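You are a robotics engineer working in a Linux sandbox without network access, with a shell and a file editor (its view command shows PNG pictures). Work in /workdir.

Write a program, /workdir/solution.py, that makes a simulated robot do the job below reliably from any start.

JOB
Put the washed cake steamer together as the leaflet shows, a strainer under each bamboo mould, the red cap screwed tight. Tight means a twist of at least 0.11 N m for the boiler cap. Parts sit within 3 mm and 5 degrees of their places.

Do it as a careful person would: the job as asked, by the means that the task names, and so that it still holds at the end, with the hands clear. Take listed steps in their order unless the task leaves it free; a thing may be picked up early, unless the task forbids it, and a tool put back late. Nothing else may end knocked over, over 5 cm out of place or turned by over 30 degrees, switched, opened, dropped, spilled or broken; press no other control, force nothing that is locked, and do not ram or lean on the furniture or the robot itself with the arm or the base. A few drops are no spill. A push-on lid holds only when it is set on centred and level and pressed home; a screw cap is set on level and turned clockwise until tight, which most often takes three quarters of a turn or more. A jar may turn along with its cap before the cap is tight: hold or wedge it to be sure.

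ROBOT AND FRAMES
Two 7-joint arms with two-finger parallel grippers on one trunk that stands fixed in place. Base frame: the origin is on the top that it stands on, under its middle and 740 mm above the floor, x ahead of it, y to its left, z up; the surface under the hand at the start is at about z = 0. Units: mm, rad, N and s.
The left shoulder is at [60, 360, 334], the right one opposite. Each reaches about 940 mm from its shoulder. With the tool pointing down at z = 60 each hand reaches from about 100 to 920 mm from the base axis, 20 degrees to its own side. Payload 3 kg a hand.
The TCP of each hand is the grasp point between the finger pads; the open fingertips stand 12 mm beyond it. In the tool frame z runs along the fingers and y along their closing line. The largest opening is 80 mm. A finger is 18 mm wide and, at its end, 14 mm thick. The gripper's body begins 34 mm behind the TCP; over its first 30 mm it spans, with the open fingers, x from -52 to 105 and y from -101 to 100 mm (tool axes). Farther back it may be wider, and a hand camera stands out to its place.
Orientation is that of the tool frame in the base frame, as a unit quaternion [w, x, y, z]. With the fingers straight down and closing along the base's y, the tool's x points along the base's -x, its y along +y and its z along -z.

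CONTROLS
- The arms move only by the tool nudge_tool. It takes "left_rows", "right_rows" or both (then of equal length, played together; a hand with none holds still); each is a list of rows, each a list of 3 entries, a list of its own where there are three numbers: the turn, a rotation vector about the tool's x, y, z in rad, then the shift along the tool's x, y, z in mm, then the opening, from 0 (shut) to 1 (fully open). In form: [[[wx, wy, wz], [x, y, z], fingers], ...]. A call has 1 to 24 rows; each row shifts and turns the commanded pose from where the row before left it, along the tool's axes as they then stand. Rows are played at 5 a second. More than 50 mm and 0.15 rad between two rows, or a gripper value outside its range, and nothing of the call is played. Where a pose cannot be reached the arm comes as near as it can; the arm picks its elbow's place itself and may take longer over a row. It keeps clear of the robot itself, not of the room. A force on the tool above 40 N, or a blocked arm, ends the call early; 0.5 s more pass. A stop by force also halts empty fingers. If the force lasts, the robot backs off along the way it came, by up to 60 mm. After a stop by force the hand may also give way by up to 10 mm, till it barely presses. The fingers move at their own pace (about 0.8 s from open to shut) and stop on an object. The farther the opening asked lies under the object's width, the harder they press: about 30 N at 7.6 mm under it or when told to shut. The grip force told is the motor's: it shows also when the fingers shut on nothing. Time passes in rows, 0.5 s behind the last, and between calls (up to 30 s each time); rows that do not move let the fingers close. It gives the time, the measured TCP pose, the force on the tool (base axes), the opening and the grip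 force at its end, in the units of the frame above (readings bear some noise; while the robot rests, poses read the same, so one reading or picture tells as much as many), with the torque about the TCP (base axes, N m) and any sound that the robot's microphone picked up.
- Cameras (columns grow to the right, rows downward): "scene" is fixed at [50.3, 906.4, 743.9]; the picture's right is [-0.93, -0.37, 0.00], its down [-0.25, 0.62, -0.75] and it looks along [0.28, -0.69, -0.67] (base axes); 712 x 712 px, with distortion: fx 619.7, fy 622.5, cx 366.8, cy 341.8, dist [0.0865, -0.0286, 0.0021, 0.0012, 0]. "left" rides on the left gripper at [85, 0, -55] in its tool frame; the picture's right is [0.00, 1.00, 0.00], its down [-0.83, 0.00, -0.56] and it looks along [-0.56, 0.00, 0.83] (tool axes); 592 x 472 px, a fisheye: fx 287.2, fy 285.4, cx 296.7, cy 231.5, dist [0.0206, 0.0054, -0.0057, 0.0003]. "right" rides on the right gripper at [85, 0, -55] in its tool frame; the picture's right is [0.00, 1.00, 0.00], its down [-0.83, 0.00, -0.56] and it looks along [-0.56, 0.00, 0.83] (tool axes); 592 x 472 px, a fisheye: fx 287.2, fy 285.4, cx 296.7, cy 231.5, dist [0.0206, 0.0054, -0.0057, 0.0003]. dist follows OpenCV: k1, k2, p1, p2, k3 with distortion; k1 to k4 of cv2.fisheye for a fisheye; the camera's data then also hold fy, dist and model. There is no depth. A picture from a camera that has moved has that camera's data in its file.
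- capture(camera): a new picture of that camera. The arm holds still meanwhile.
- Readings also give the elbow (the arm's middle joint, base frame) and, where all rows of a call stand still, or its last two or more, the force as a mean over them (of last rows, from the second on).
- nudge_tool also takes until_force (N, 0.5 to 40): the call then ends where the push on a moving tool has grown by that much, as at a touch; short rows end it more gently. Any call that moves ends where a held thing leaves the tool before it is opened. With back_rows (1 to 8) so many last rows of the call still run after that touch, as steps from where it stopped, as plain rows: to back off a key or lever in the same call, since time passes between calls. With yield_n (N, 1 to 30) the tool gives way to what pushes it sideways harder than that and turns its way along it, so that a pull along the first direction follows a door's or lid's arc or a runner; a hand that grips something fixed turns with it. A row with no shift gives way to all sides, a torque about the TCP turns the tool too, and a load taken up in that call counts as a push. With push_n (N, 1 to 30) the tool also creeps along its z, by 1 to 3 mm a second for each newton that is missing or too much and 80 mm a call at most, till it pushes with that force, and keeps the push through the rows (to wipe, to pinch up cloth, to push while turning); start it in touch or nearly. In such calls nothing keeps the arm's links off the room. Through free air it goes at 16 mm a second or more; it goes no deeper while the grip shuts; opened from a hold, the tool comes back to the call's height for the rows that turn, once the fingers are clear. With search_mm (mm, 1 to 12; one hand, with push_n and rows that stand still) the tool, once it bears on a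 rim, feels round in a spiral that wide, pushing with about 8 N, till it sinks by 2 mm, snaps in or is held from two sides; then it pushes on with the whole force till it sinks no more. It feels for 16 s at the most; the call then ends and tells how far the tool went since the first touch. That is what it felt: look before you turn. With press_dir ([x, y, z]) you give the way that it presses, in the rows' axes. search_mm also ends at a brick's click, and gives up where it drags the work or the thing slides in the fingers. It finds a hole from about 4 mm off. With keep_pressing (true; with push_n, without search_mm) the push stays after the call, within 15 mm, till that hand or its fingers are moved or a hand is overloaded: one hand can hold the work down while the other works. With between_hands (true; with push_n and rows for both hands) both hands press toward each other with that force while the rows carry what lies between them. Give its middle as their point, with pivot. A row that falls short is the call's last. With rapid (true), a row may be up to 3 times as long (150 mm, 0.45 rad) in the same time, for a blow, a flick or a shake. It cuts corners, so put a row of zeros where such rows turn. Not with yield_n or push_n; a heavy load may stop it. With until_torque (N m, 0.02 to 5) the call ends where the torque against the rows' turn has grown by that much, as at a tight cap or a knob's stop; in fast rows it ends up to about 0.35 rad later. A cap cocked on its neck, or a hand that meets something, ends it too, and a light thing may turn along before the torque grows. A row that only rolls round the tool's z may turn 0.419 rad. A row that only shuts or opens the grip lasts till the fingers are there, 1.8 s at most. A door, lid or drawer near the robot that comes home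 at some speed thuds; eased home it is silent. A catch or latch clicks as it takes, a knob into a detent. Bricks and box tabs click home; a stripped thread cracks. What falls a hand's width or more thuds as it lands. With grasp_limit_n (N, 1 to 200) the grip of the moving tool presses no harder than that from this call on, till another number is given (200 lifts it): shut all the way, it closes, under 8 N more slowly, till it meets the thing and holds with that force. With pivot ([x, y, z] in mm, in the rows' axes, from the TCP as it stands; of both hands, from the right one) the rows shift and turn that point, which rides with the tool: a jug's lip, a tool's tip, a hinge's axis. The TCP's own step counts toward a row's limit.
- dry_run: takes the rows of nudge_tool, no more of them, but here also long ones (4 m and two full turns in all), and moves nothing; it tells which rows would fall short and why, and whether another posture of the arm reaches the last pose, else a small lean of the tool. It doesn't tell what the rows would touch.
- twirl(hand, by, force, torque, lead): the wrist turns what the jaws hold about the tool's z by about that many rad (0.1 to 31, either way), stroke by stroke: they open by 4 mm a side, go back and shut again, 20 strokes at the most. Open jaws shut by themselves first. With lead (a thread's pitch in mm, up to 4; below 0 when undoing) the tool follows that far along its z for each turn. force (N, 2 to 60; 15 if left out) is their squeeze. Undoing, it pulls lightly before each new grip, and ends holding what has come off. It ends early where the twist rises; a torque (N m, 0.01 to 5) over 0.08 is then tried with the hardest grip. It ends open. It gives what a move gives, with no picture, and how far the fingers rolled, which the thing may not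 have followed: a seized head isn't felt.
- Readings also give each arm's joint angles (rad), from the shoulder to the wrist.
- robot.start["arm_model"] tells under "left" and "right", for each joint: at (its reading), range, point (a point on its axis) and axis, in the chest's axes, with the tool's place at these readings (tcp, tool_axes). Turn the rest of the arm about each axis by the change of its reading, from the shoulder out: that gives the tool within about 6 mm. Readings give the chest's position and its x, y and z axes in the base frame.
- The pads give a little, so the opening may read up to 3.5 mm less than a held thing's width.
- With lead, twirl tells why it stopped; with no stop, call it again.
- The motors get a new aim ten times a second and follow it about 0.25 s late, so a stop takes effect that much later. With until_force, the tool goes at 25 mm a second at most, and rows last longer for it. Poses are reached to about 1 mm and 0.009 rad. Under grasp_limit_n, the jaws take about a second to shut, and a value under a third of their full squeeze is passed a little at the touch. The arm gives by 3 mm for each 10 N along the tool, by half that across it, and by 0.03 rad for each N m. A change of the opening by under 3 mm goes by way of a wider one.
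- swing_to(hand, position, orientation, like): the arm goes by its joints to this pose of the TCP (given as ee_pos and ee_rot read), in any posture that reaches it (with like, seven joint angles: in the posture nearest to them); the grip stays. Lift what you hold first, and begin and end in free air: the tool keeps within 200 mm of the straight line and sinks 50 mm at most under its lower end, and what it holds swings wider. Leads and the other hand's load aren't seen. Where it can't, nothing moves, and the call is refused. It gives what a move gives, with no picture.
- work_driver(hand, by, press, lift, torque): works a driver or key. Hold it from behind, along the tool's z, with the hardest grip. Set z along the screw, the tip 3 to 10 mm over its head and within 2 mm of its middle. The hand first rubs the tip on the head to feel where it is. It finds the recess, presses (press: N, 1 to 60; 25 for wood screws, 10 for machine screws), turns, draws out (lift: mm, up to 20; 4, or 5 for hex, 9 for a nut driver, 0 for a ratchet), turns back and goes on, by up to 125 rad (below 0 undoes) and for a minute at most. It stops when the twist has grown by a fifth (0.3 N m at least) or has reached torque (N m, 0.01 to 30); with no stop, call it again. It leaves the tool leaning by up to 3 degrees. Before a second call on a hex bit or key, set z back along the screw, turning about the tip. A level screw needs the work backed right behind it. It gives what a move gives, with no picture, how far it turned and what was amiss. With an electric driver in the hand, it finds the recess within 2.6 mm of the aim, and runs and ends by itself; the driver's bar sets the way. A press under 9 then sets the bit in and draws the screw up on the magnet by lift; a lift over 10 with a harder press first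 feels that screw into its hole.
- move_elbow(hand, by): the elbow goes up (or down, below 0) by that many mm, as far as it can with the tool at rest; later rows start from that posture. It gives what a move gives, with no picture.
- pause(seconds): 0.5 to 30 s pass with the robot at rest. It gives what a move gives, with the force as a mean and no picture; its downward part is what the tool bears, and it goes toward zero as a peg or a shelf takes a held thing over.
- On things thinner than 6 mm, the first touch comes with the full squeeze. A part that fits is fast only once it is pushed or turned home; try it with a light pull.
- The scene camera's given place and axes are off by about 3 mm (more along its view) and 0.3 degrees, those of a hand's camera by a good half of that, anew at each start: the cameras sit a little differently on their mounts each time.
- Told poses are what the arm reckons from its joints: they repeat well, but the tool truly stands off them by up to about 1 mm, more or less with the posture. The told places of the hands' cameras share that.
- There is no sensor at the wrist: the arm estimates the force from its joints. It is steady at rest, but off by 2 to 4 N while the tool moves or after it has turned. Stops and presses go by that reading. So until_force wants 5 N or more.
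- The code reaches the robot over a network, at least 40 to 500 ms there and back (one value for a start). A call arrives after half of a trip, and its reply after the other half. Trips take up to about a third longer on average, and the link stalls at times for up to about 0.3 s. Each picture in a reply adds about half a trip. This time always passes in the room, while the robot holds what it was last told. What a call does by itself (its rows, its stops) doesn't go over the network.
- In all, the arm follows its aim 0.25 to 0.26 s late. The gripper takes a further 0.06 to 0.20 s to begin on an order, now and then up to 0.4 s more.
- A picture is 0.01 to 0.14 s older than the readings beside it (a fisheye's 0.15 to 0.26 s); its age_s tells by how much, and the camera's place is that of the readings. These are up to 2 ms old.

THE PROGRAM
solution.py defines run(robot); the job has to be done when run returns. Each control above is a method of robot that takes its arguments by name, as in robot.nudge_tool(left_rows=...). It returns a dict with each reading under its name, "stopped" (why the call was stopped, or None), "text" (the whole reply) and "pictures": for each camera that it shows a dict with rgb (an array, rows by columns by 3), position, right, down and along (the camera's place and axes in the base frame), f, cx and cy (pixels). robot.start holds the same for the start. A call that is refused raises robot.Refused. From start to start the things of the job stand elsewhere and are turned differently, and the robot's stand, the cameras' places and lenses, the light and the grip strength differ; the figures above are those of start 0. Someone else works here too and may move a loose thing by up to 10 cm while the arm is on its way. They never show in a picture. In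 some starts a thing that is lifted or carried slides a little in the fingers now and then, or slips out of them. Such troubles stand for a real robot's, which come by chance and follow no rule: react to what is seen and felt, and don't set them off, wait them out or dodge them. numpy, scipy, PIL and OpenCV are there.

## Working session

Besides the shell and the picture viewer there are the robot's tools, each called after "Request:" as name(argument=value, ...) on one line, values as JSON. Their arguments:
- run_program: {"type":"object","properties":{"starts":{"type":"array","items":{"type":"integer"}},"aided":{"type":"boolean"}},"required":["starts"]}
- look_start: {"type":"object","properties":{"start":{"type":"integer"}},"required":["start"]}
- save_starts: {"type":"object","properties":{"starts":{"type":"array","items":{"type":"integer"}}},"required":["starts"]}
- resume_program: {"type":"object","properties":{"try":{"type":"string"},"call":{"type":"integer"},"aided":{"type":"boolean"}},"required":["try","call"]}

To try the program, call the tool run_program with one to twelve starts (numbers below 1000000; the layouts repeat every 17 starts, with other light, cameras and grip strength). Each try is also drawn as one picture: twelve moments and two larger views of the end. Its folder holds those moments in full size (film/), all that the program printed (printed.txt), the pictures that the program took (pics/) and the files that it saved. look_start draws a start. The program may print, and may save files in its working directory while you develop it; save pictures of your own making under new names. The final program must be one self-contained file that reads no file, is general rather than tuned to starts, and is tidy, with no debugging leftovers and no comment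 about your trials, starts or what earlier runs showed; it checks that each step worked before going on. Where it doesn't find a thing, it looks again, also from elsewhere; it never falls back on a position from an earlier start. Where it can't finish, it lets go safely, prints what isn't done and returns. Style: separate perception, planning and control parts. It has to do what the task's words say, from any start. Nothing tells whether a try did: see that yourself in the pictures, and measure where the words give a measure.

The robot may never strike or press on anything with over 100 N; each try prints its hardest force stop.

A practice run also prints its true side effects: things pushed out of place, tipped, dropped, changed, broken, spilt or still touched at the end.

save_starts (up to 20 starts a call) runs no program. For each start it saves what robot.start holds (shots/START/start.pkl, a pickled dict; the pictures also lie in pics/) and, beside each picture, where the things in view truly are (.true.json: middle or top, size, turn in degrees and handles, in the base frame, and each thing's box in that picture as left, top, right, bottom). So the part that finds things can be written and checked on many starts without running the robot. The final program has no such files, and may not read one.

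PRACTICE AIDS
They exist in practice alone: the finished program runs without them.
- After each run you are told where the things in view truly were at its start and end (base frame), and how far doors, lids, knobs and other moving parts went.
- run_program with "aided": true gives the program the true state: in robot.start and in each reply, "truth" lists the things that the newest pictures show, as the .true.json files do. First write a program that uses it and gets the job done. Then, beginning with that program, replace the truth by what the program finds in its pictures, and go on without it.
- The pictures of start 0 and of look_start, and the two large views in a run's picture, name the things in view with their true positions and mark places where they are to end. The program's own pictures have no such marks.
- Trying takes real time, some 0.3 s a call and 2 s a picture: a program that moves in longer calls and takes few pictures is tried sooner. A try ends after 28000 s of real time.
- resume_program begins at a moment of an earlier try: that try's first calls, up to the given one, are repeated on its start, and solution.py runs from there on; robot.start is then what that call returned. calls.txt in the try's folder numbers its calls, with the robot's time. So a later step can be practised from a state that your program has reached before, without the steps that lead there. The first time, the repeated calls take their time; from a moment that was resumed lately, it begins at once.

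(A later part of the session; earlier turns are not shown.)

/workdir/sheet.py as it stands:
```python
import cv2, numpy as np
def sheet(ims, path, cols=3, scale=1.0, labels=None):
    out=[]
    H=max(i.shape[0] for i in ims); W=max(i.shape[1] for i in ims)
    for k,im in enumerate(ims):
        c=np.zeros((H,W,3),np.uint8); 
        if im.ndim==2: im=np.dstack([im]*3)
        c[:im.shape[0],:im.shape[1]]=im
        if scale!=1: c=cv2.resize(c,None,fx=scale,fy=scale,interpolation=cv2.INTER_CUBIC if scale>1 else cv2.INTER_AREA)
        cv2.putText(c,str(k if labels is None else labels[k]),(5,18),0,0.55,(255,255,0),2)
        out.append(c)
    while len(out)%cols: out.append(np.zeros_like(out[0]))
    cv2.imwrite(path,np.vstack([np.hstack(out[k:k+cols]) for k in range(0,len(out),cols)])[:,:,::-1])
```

View /workdir/my/a.png

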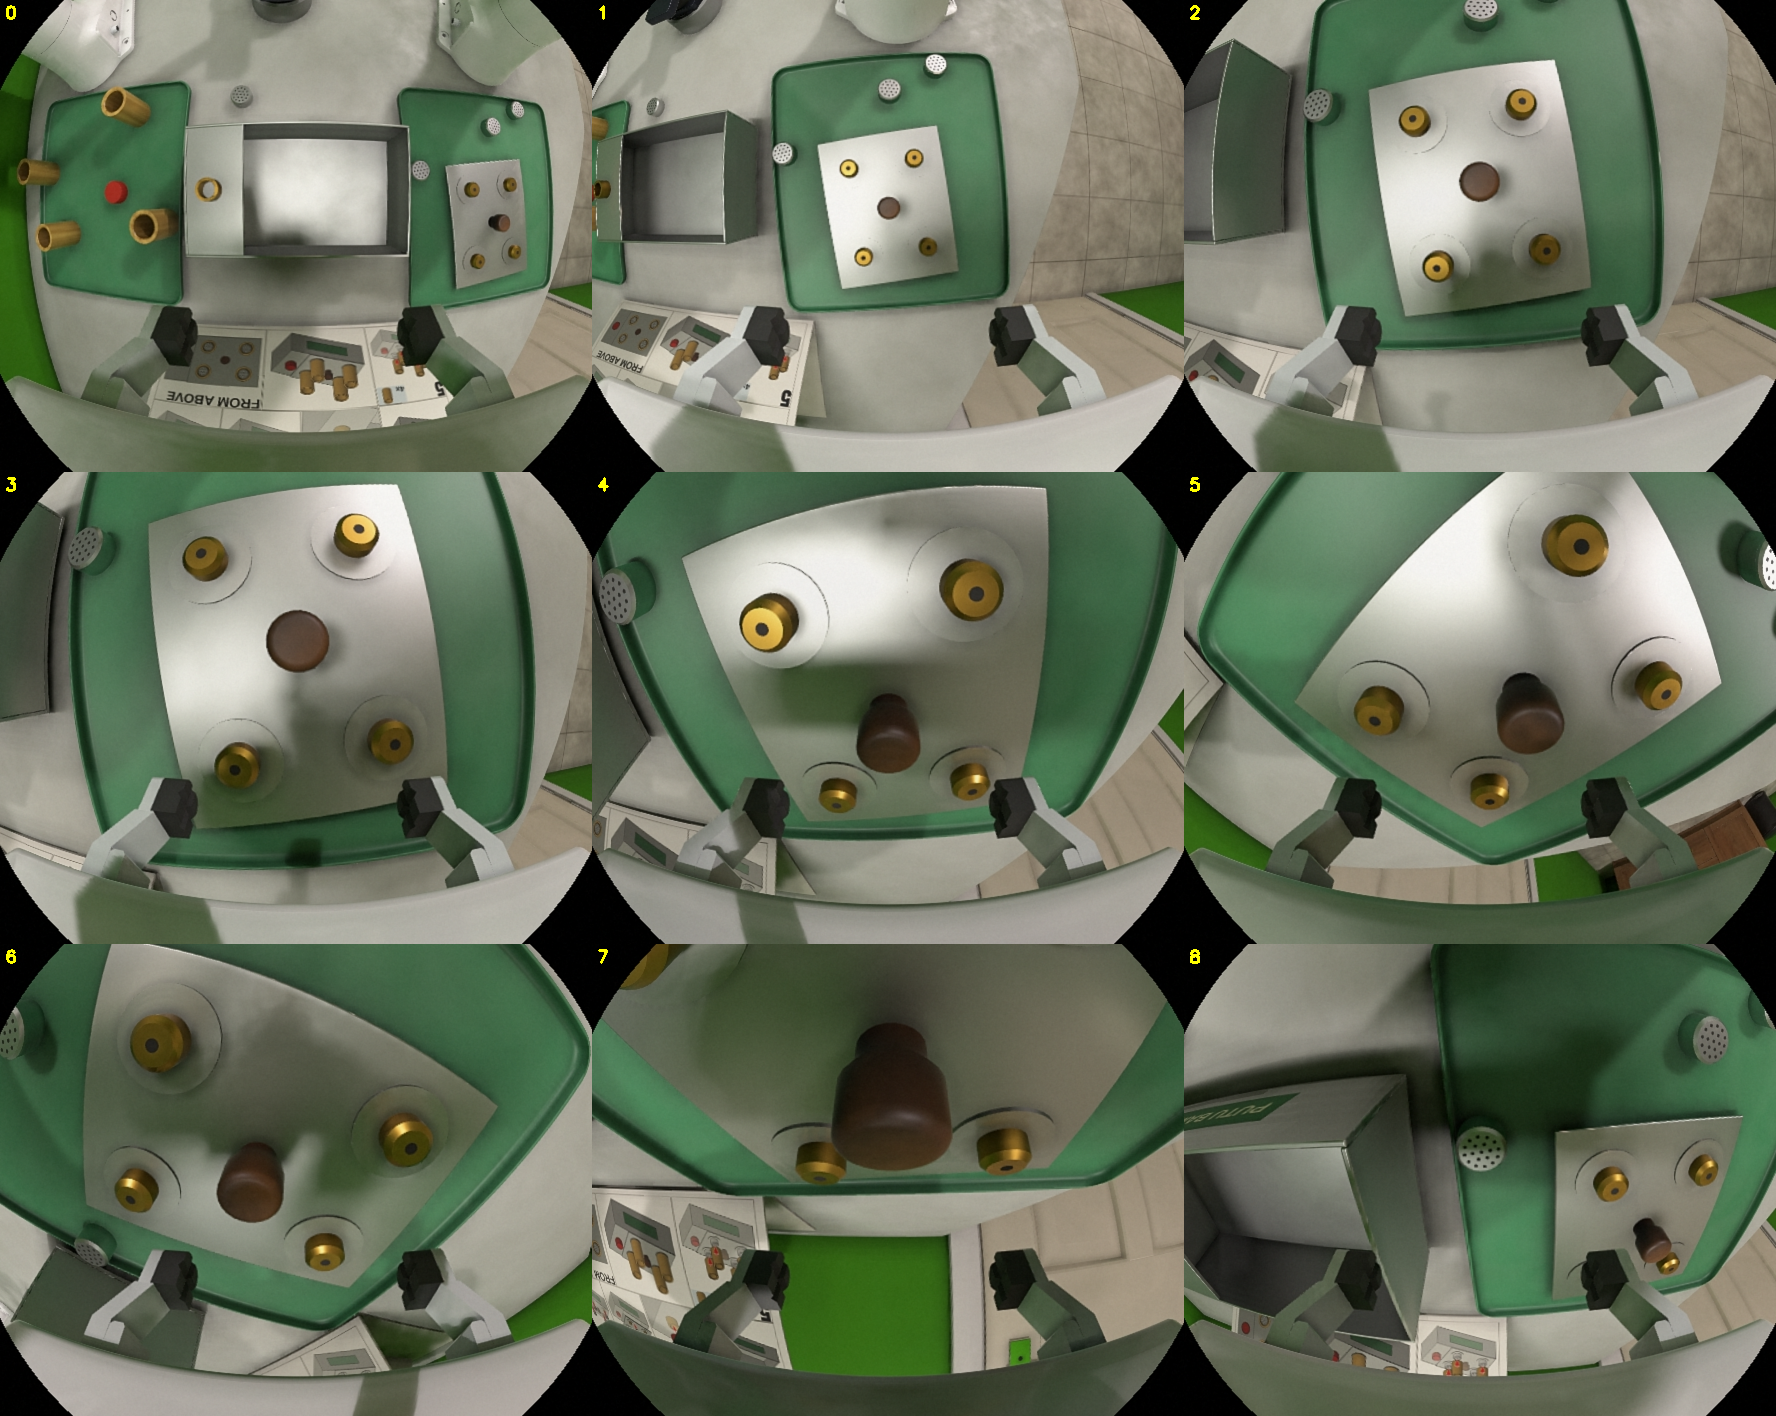

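View /workdir/my/b.png

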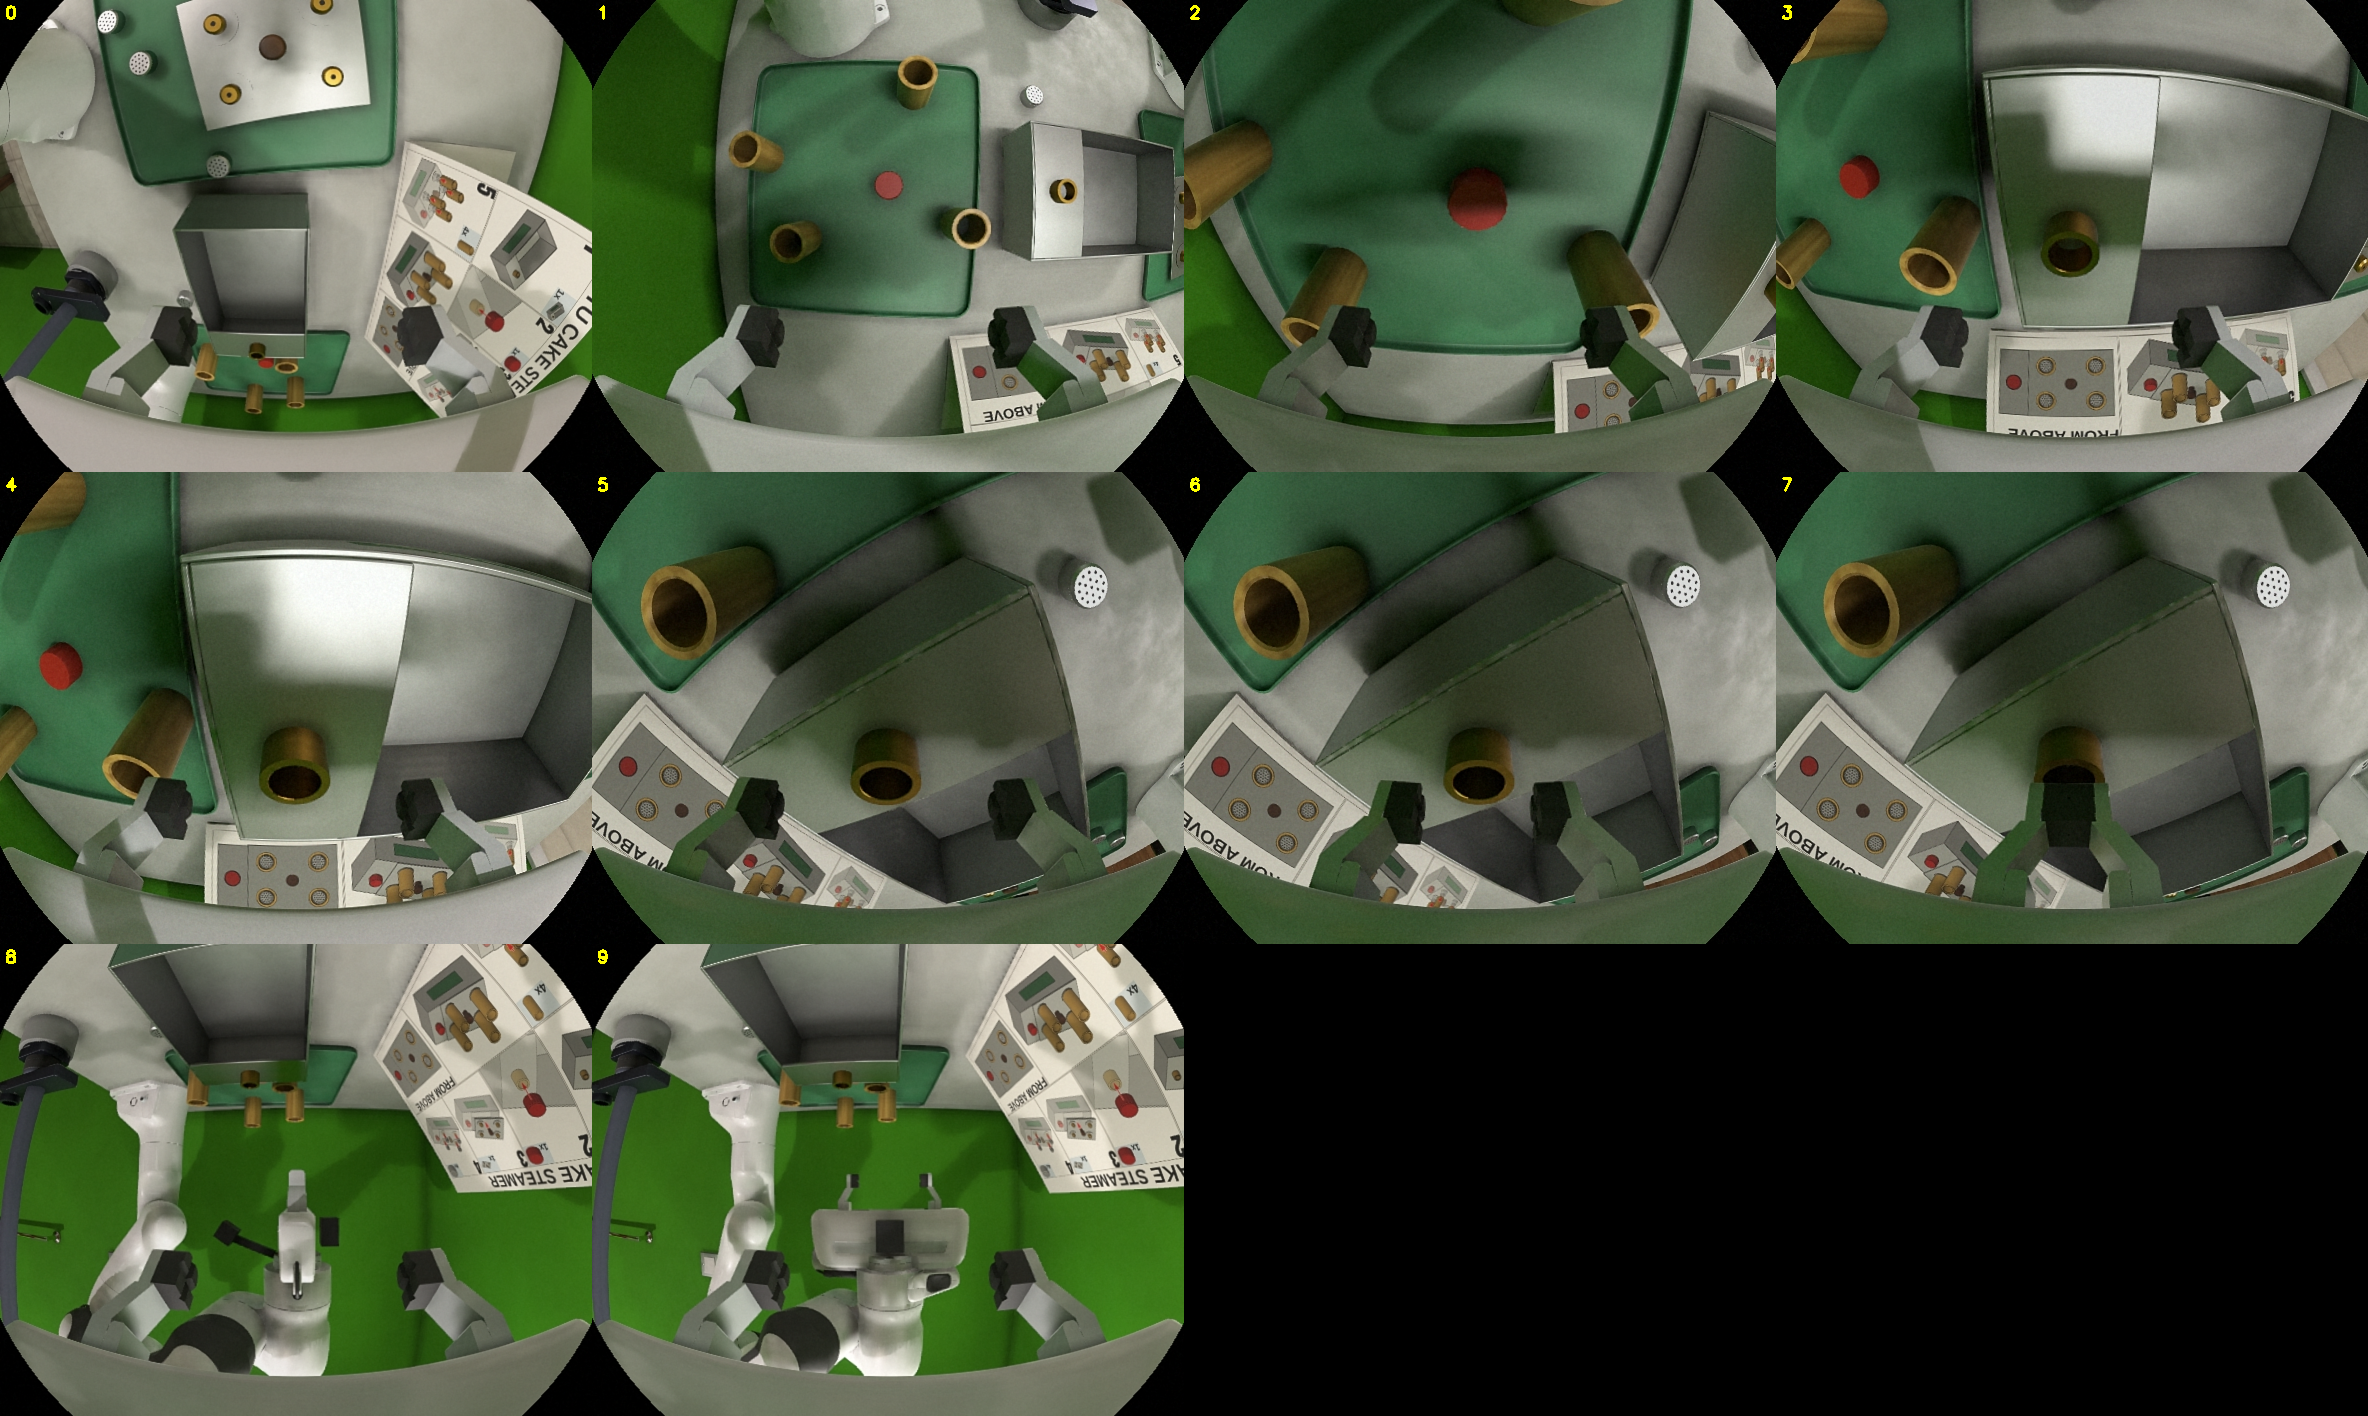

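```bash
cd /workdir; cat > geo.py <<'EOF'
import numpy as np, cv2, pickle
from sheet import sheet
class Cam:
    def __init__(s,p):
        s.rgb=p['rgb']; s.pos=np.array(p['position'],float)
        R=np.array([p['right'],p['down'],p['along']],float); u,_,v=np.linalg.svd(R); s.R=u@v
        s.f=np.array([p['f'],p.get('fy',p['f'])]); s.c=np.array([p['cx'],p['cy']]); s.d=np.array(p['dist'],float); s.fish=p['model']=='fisheye'
    def proj(s,P):
        q=(np.asarray(P,float)-s.pos)@s.R.T
        x,y,z=q[...,0],q[...,1],q[...,2]
        if s.fish:
            r=np.hypot(x,y)+1e-9; t=np.arctan2(r,z); k=s.d
            td=t*(1+k[0]*t**2+k[1]*t**4+k[2]*t**6+k[3]*t**8)
            return np.stack([x*td/r,y*td/r],-1)*s.f+s.c
        x=x/z;y=y/z; r2=x*x+y*y; k1,k2,p1,p2,k3=s.d
        g=1+k1*r2+k2*r2**2+k3*r2**3
        return np.stack([x*g+2*p1*x*y+p2*(r2+2*x*x),y*g+p1*(r2+2*y*y)+2*p2*x*y],-1)*s.f+s.c
    def ray(s,uv):
        m=(np.asarray(uv,float)-s.c)/s.f
        if s.fish:
            td=np.linalg.norm(m,axis=-1,keepdims=True)+1e-9; t=td.copy(); k=s.d
            for _ in range(8): t=td/(1+k[0]*t**2+k[1]*t**4+k[2]*t**6+k[3]*t**8)
            q=np.concatenate([m/td*np.sin(t),np.cos(t)],-1)
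        else:
            n=cv2.undistortPoints(m.reshape(-1,1,2),np.eye(3),s.d).reshape(m.shape)
            q=np.concatenate([n,np.ones_like(n[...,:1])],-1); q/=np.linalg.norm(q,axis=-1,keepdims=True)
        return q@s.R
    def onz(s,uv,z):
        d=s.ray(uv); return s.pos+d*((z-s.pos[2])/d[...,2:3])
    def plane(s,o,ex,ey,w,h,res):
        a=np.arange(0,w,res); b=np.arange(0,h,res)
        P=np.asarray(o,float)+a[None,:,None]*np.asarray(ex,float)+b[:,None,None]*np.asarray(ey,float)
        uv=s.proj(P).astype(np.float32)
        return cv2.remap(s.rgb,uv[...,0],uv[...,1],cv2.INTER_CUBIC)
def tri(cams,uvs):
    A=np.zeros((3,3));b=np.zeros(3)
    for c,uv in zip(cams,uvs):
        d=c.ray(uv); M=np.eye(3)-np.outer(d,d); A+=M; b+=M@c.pos
    p=np.linalg.solve(A,b)
    return p,[np.round(c.proj(p)-uv,1) for c,uv in zip(cams,uvs)]
def grid(im,res,x0,y0,step=10):
    im=im.copy(); H,W=im.shape[:2]
    for k in np.arange(np.ceil(x0/step)*step,x0+W*res,step):
        u=int(round((k-x0)/res)); ov=im[:,u:u+1]; ov[:]=(ov*0.6+np.array([0,100,100])).astype(np.uint8); cv2.putText(im,'%g'%k,(u+2,12),0,0.4,(255,255,0),1)
    for k in np.arange(np.ceil(y0/step)*step,y0+H*res,step):
        v=int(round((k-y0)/res)); ov=im[v:v+1]; ov[:]=(ov*0.6+np.array([0,100,100])).astype(np.uint8); cv2.putText(im,'%g'%k,(2,v-2),0,0.4,(255,255,0),1)
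    return im
EOF
cat > m1.py <<'EOF'
from geo import *
np.set_printoptions(precision=2,suppress=True)
L=pickle.load(open('runs/004_start4/log.pkl','rb'))
C=[Cam(l[1]) for l in L]
def dot(c,uv,r=8):
    g=c.rgb[...,0].astype(float); u,v=map(int,uv)
    for _ in range(3):
        w=g[v-r:v+r+1,u-r:u+r+1]; yy,xx=np.mgrid[-r:r+1,-r:r+1]
        m=(xx**2+yy**2<=r*r)
        t=(np.percentile(w[m],90)+w[m].min())/2
        k=np.clip((t-w)/10+0.5,0,1)*m
        p=np.array([u+(k*xx).sum()/k.sum(),v+(k*yy).sum()/k.sum()]); u,v=np.round(p).astype(int)
    return p
obs={3:[(201,82),(358,57),(235,298),(394,272)],4:[(170,157),(384,122),(244,331),(381,317)]}
for k in range(4):
    cs=[C[3],C[4]]; uv=[dot(C[3],obs[3][k],9),np.array(obs[4][k],float) if k>1 else dot(C[4],obs[4][k],11)]
    p,_=tri(cs,uv)
    cs=[];uv=[]
    for i in [2,3,4,5,6]:
        q=C[i].proj(p); d=np.linalg.norm(p-C[i].pos)
        if (C[i].pos[2]-p[2])/d>0.75: cs.append(C[i]); uv.append(dot(C[i],q,int(5.5*287/d)))
    print(tri(cs,uv))
# knob side view, hand views
ims=[grid(C[7].plane((376,348-50,70),(0,1,0),(0,0,-1),100,80,0.125),0.125,-50,-70,5)]
ims.append(grid(C[13].plane((335,-75-50,150),(0,1,0),(0,0,-1),100,80,0.125),0.125,-50,-150,5))
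sheet(ims,'my/a.png',2)
a=grid(C[17].plane((400-150,-75,250+280),(1,0,0),(0,0,-1),300,320,0.4),0.4,-150,-280,20)
b=grid(C[18].plane((400-150,-75,250+280),(1,0,0),(0,0,-1),300,320,0.4),0.4,-150,-280,20)
sheet([a,b],'my/b.png',2)
EOF
python3 m1.py
```

```text
(array([324.75, 297.95,  30.61]), [array([0.5, 0.2]), array([ 0. , -0.8]), array([0.2, 0.6]), array([-0.7, -1.1])])
(array([311.59, 380.31,  30.36]), [array([0. , 0.2]), array([-0.1, -0.5]), array([-0.5,  0.4]), array([ 0.1, -0.6])])
(array([439.06, 315.87,  29.65]), [array([0.3, 0.2]), array([-0.4, -0.2])])
(array([425.73, 398.54,  30.12]), [array([0.1, 0. ]), array([-0.2, -0.2]), array([0.1, 0.1])])
```

View /workdir/my/a.png

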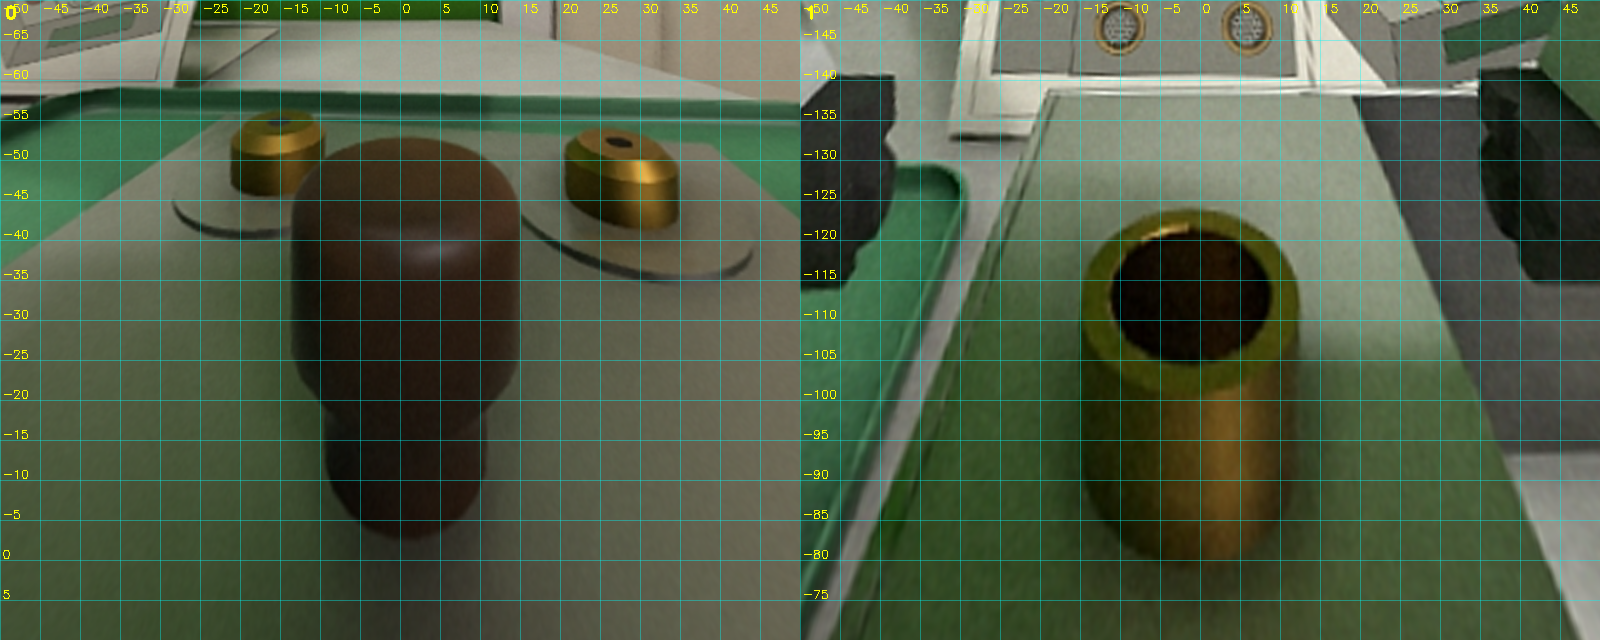

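View /workdir/my/b.png

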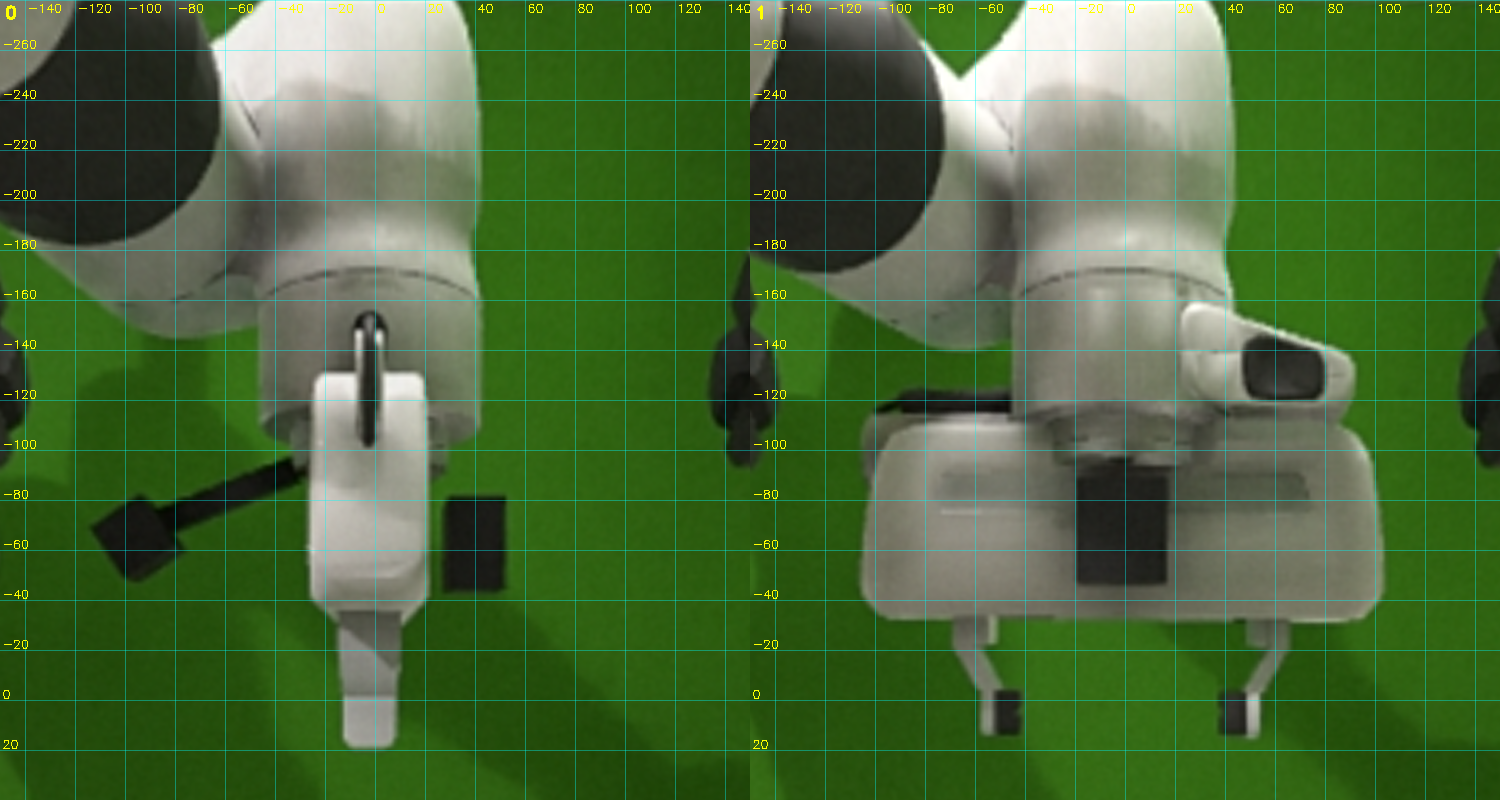

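```bash
cd /workdir; cat > m2.py <<'EOF'
from geo import *
np.set_printoptions(precision=2,suppress=True)
L=pickle.load(open('runs/004_start4/log.pkl','rb'))
C=[Cam(l[1]) for l in L]
# plate corners
print(tri([C[3],C[4]],[(148.5,51.5),(90,85)]),tri([C[3],C[4]],[(397,13),(454,16)]))
print(tri([C[2],C[4],C[6]],[(184.5,88),(90,85),(109,0)][:2]))
a=np.radians(8.95); ex=np.array([np.cos(a),np.sin(a),0]); ey=np.array([-np.sin(a),np.cos(a),0])
c=np.array([375.3,348.2,0])
ims=[]
for i,z in [(3,14),(4,14)]:
    ims.append(grid(C[i].plane(c-110*ex-90*ey+[0,0,z],ex,ey,220,180,0.25),0.25,-110,-90,10))
sheet(ims,'my/a.png',2)
ims=[]
for i,z in [(0,95),(12,95)]:
    ims.append(grid(C[i].plane((235,-130,z),(1,0,0),(0,1,0),200,310,0.25),0.25,-100,-155,10))
sheet(ims,'my/b.png',2)
ims=[]
for i,z in [(0,0),(1,0),(10,0),(9,0)]:
    ims.append(grid(C[i].plane((-150,-750,z),(1,0,0),(0,1,0),1100,1500,2),2,-150,-750,100))
sheet(ims,'my/c.png',4)
EOF
python3 m2.py
```

```text
(array([289.86, 253.19,  13.69]), [array([-0.2, -0.1]), array([ 0.3, -0. ])]) (array([264.05, 412.82,  13.21]), [array([ 0.3, -0.1]), array([-0.6,  0. ])])
(array([289.56, 254.47,  16.21]), [array([0.4, 0.4]), array([-1. , -0.3])])
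```

View /workdir/my/a.png

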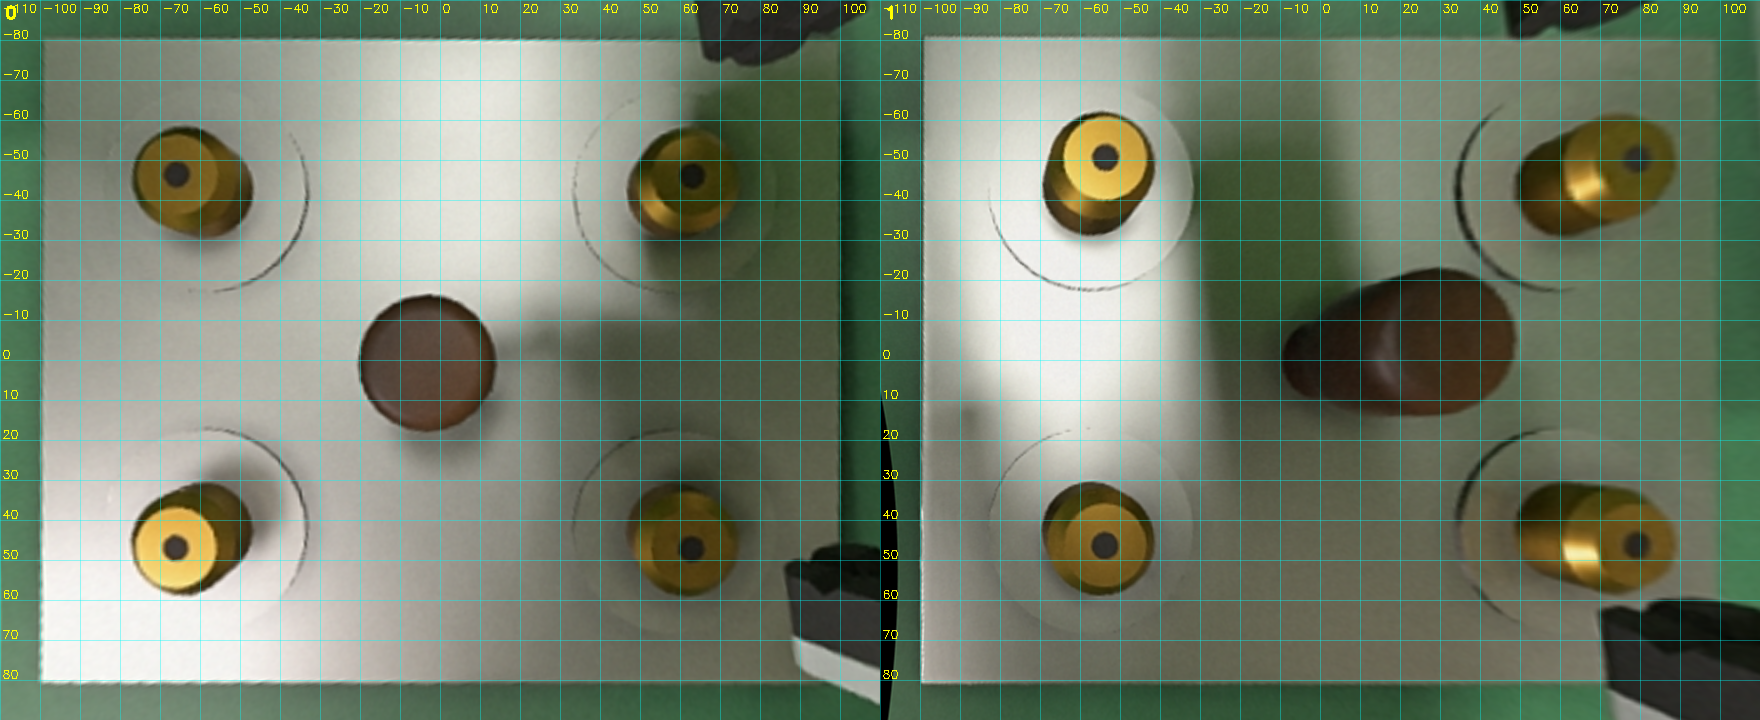

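View /workdir/my/b.png

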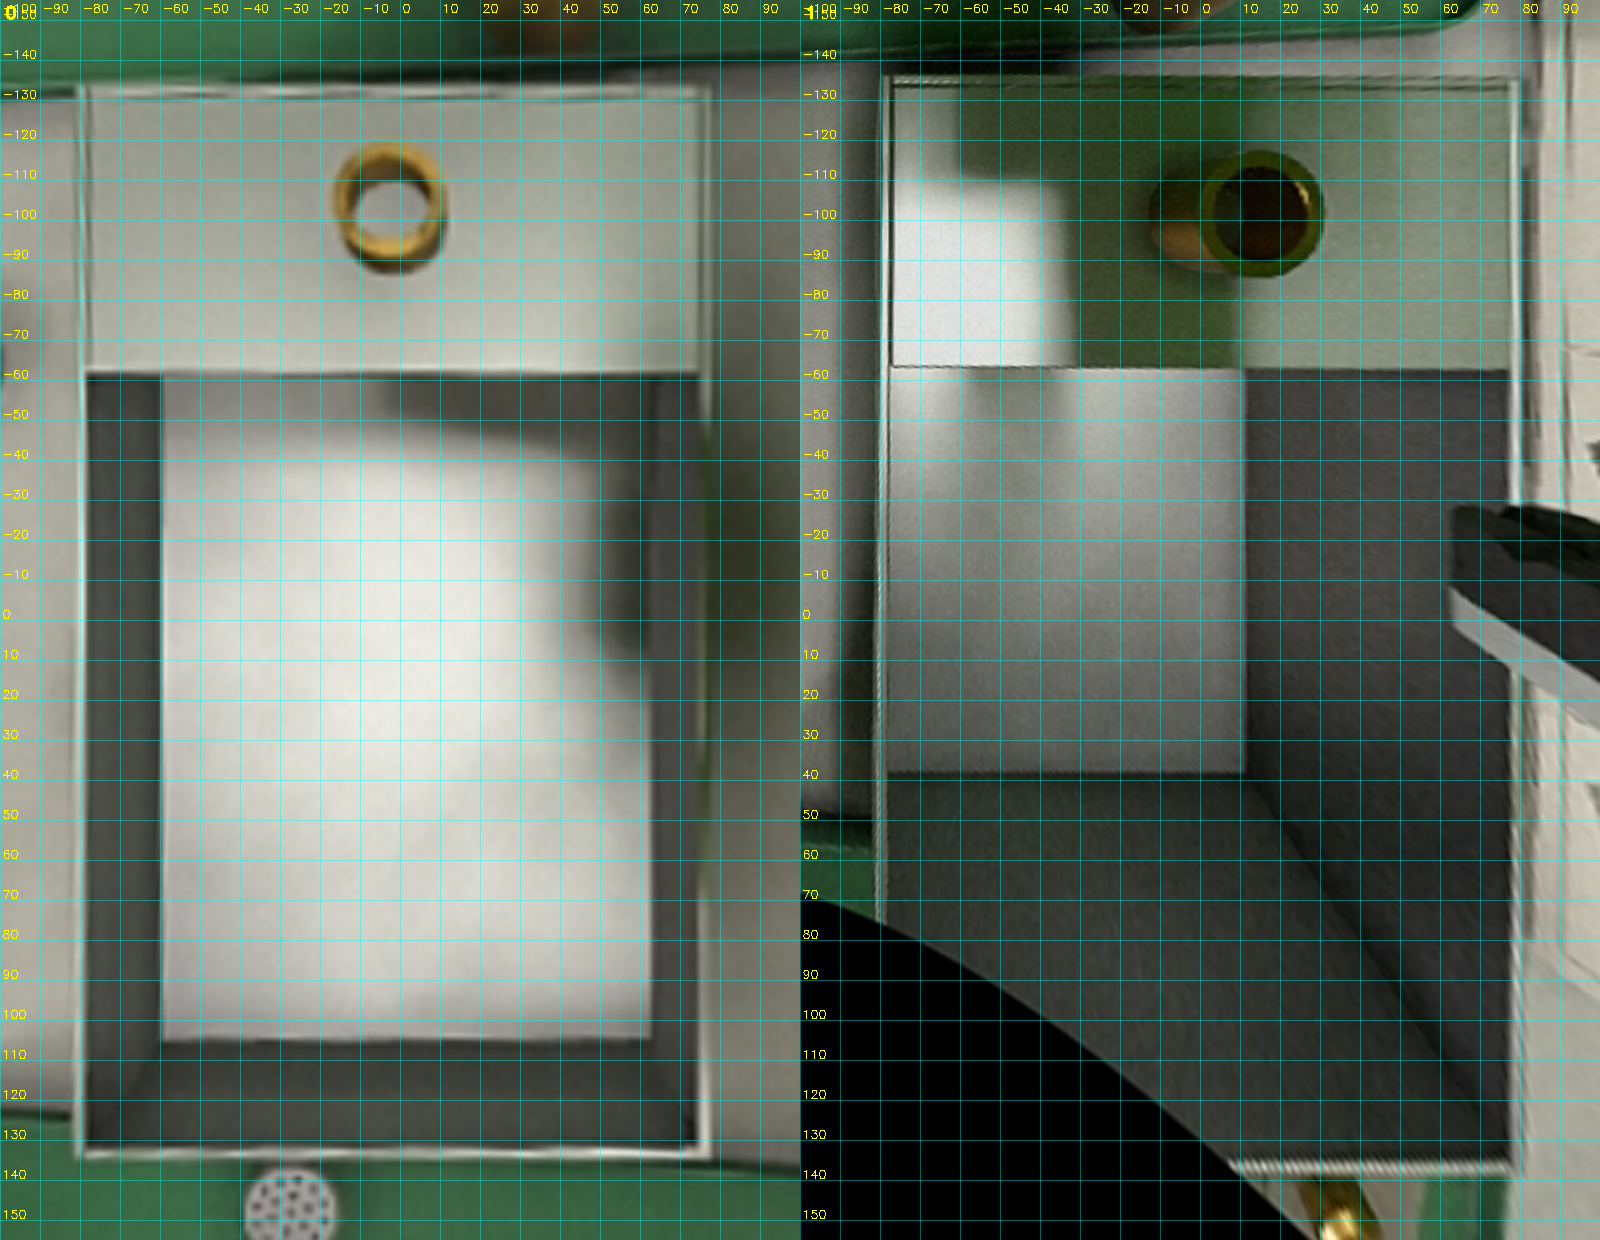

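View /workdir/my/c.png

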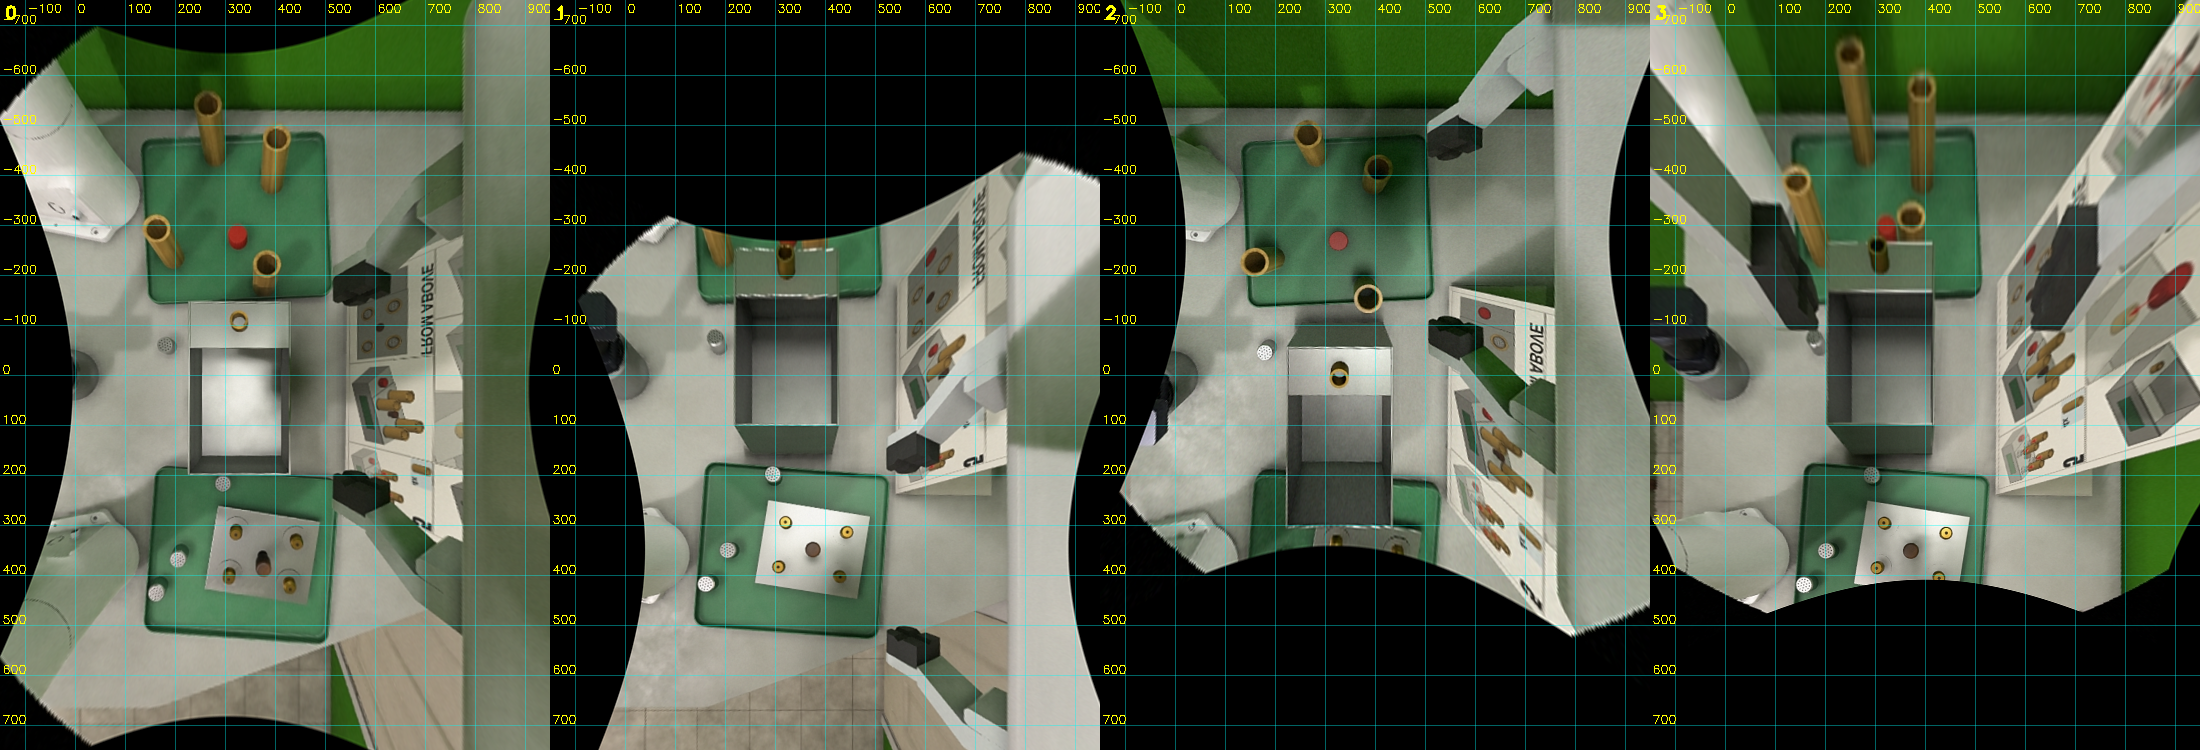

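```bash
cd /workdir; cat > kin0.py <<'EOF'
import numpy as np, pickle
from scipy.spatial.transform import Rotation as Rot
np.set_printoptions(precision=3,suppress=True,linewidth=160)
DH=[(0,0,0),(0,0,-1),(0,316,1),(82.5,0,1),(-82.5,384,-1),(0,0,1),(88,0,1)]
def fk(q):
    T=np.eye(4); out=[]
    for (a,d,s),t in zip(DH,q):
        c=1-abs(s)
        A=np.array([[np.cos(t),-np.sin(t),0,a],[np.sin(t)*c,np.cos(t)*c,-s,-s*d],[np.sin(t)*s,np.cos(t)*s,c,c*d],[0,0,0,1]])
        T=T@A; out.append(T)
    return out
SG={'right':np.array([1,1,1,-1,1,-1,1]),'left':np.array([-1,1,-1,-1,-1,-1,-1])}
OF={'right':np.array([0,0,0,0,0,np.pi,np.pi/4]),'left':np.array([0,0,0,0,0,np.pi,-np.pi/4])}
if __name__=='__main__':
    L=pickle.load(open('runs/004_start4/log.pkl','rb'))
    for l in L[::2]:
        st=l[2]
        for h,y in (('left',360),('right',-360)):
            T=fk(SG[h]*st[h+'_joint angles']+OF[h])[-1]; T=T.copy(); T[:3,3]+=[60,y,334]
            q=st[h+'_ee_rot']; R=Rot.from_quat([*q[1:],q[0]]).as_matrix()
            print(h,T[:3,:3].T@(st[h+'_ee_pos']-T[:3,3]),Rot.from_matrix(T[:3,:3].T@R).as_rotvec())
EOF
python3 kin0.py
```

```text
left [  0.706   0.199 206.363] [-0.    -0.002 -2.356]
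right [ -0.276   0.005 207.145] [0.002 0.003 2.353]
left [ -0.468   0.124 207.118] [ 0.     0.003 -2.354]
right [ -0.012   0.256 207.156] [0.001 0.001 2.354]
left [  0.504   0.775 206.499] [-0.001 -0.002 -2.355]
right [ -0.346  -0.067 207.145] [0.001 0.001 2.354]
left [ -0.938   0.089 207.538] [ 0.001 -0.002 -2.356]
right [ -0.276   0.005 207.145] [0.002 0.003 2.355]
left [  0.407  -0.033 206.604] [-0.     0.    -2.357]
right [  0.161  -0.057 206.195] [ 0.003 -0.     2.354]
left [  0.272   0.052 206.834] [ 0.001 -0.001 -2.357]
right [ -0.293  -0.338 207.404] [-0.001  0.001  2.355]
left [  0.047  -0.416 206.654] [-0.002  0.    -2.358]
right [  0.309   0.489 207.334] [-0.001  0.     2.356]
left [ -0.648  -0.41  207.201] [ 0.001 -0.004 -2.359]
right [ -0.322   0.105 207.455] [-0.002  0.     2.356]
left [  0.122  -0.378 206.45 ] [ 0.    -0.002 -2.358]
right [  0.629  -0.341 206.525] [ 0.001 -0.001  2.356]
left [ -0.129  -0.08  206.796] [-0.001  0.002 -2.355]
right [  0.496  -0.188 206.515] [0.003 0.002 2.357]
```

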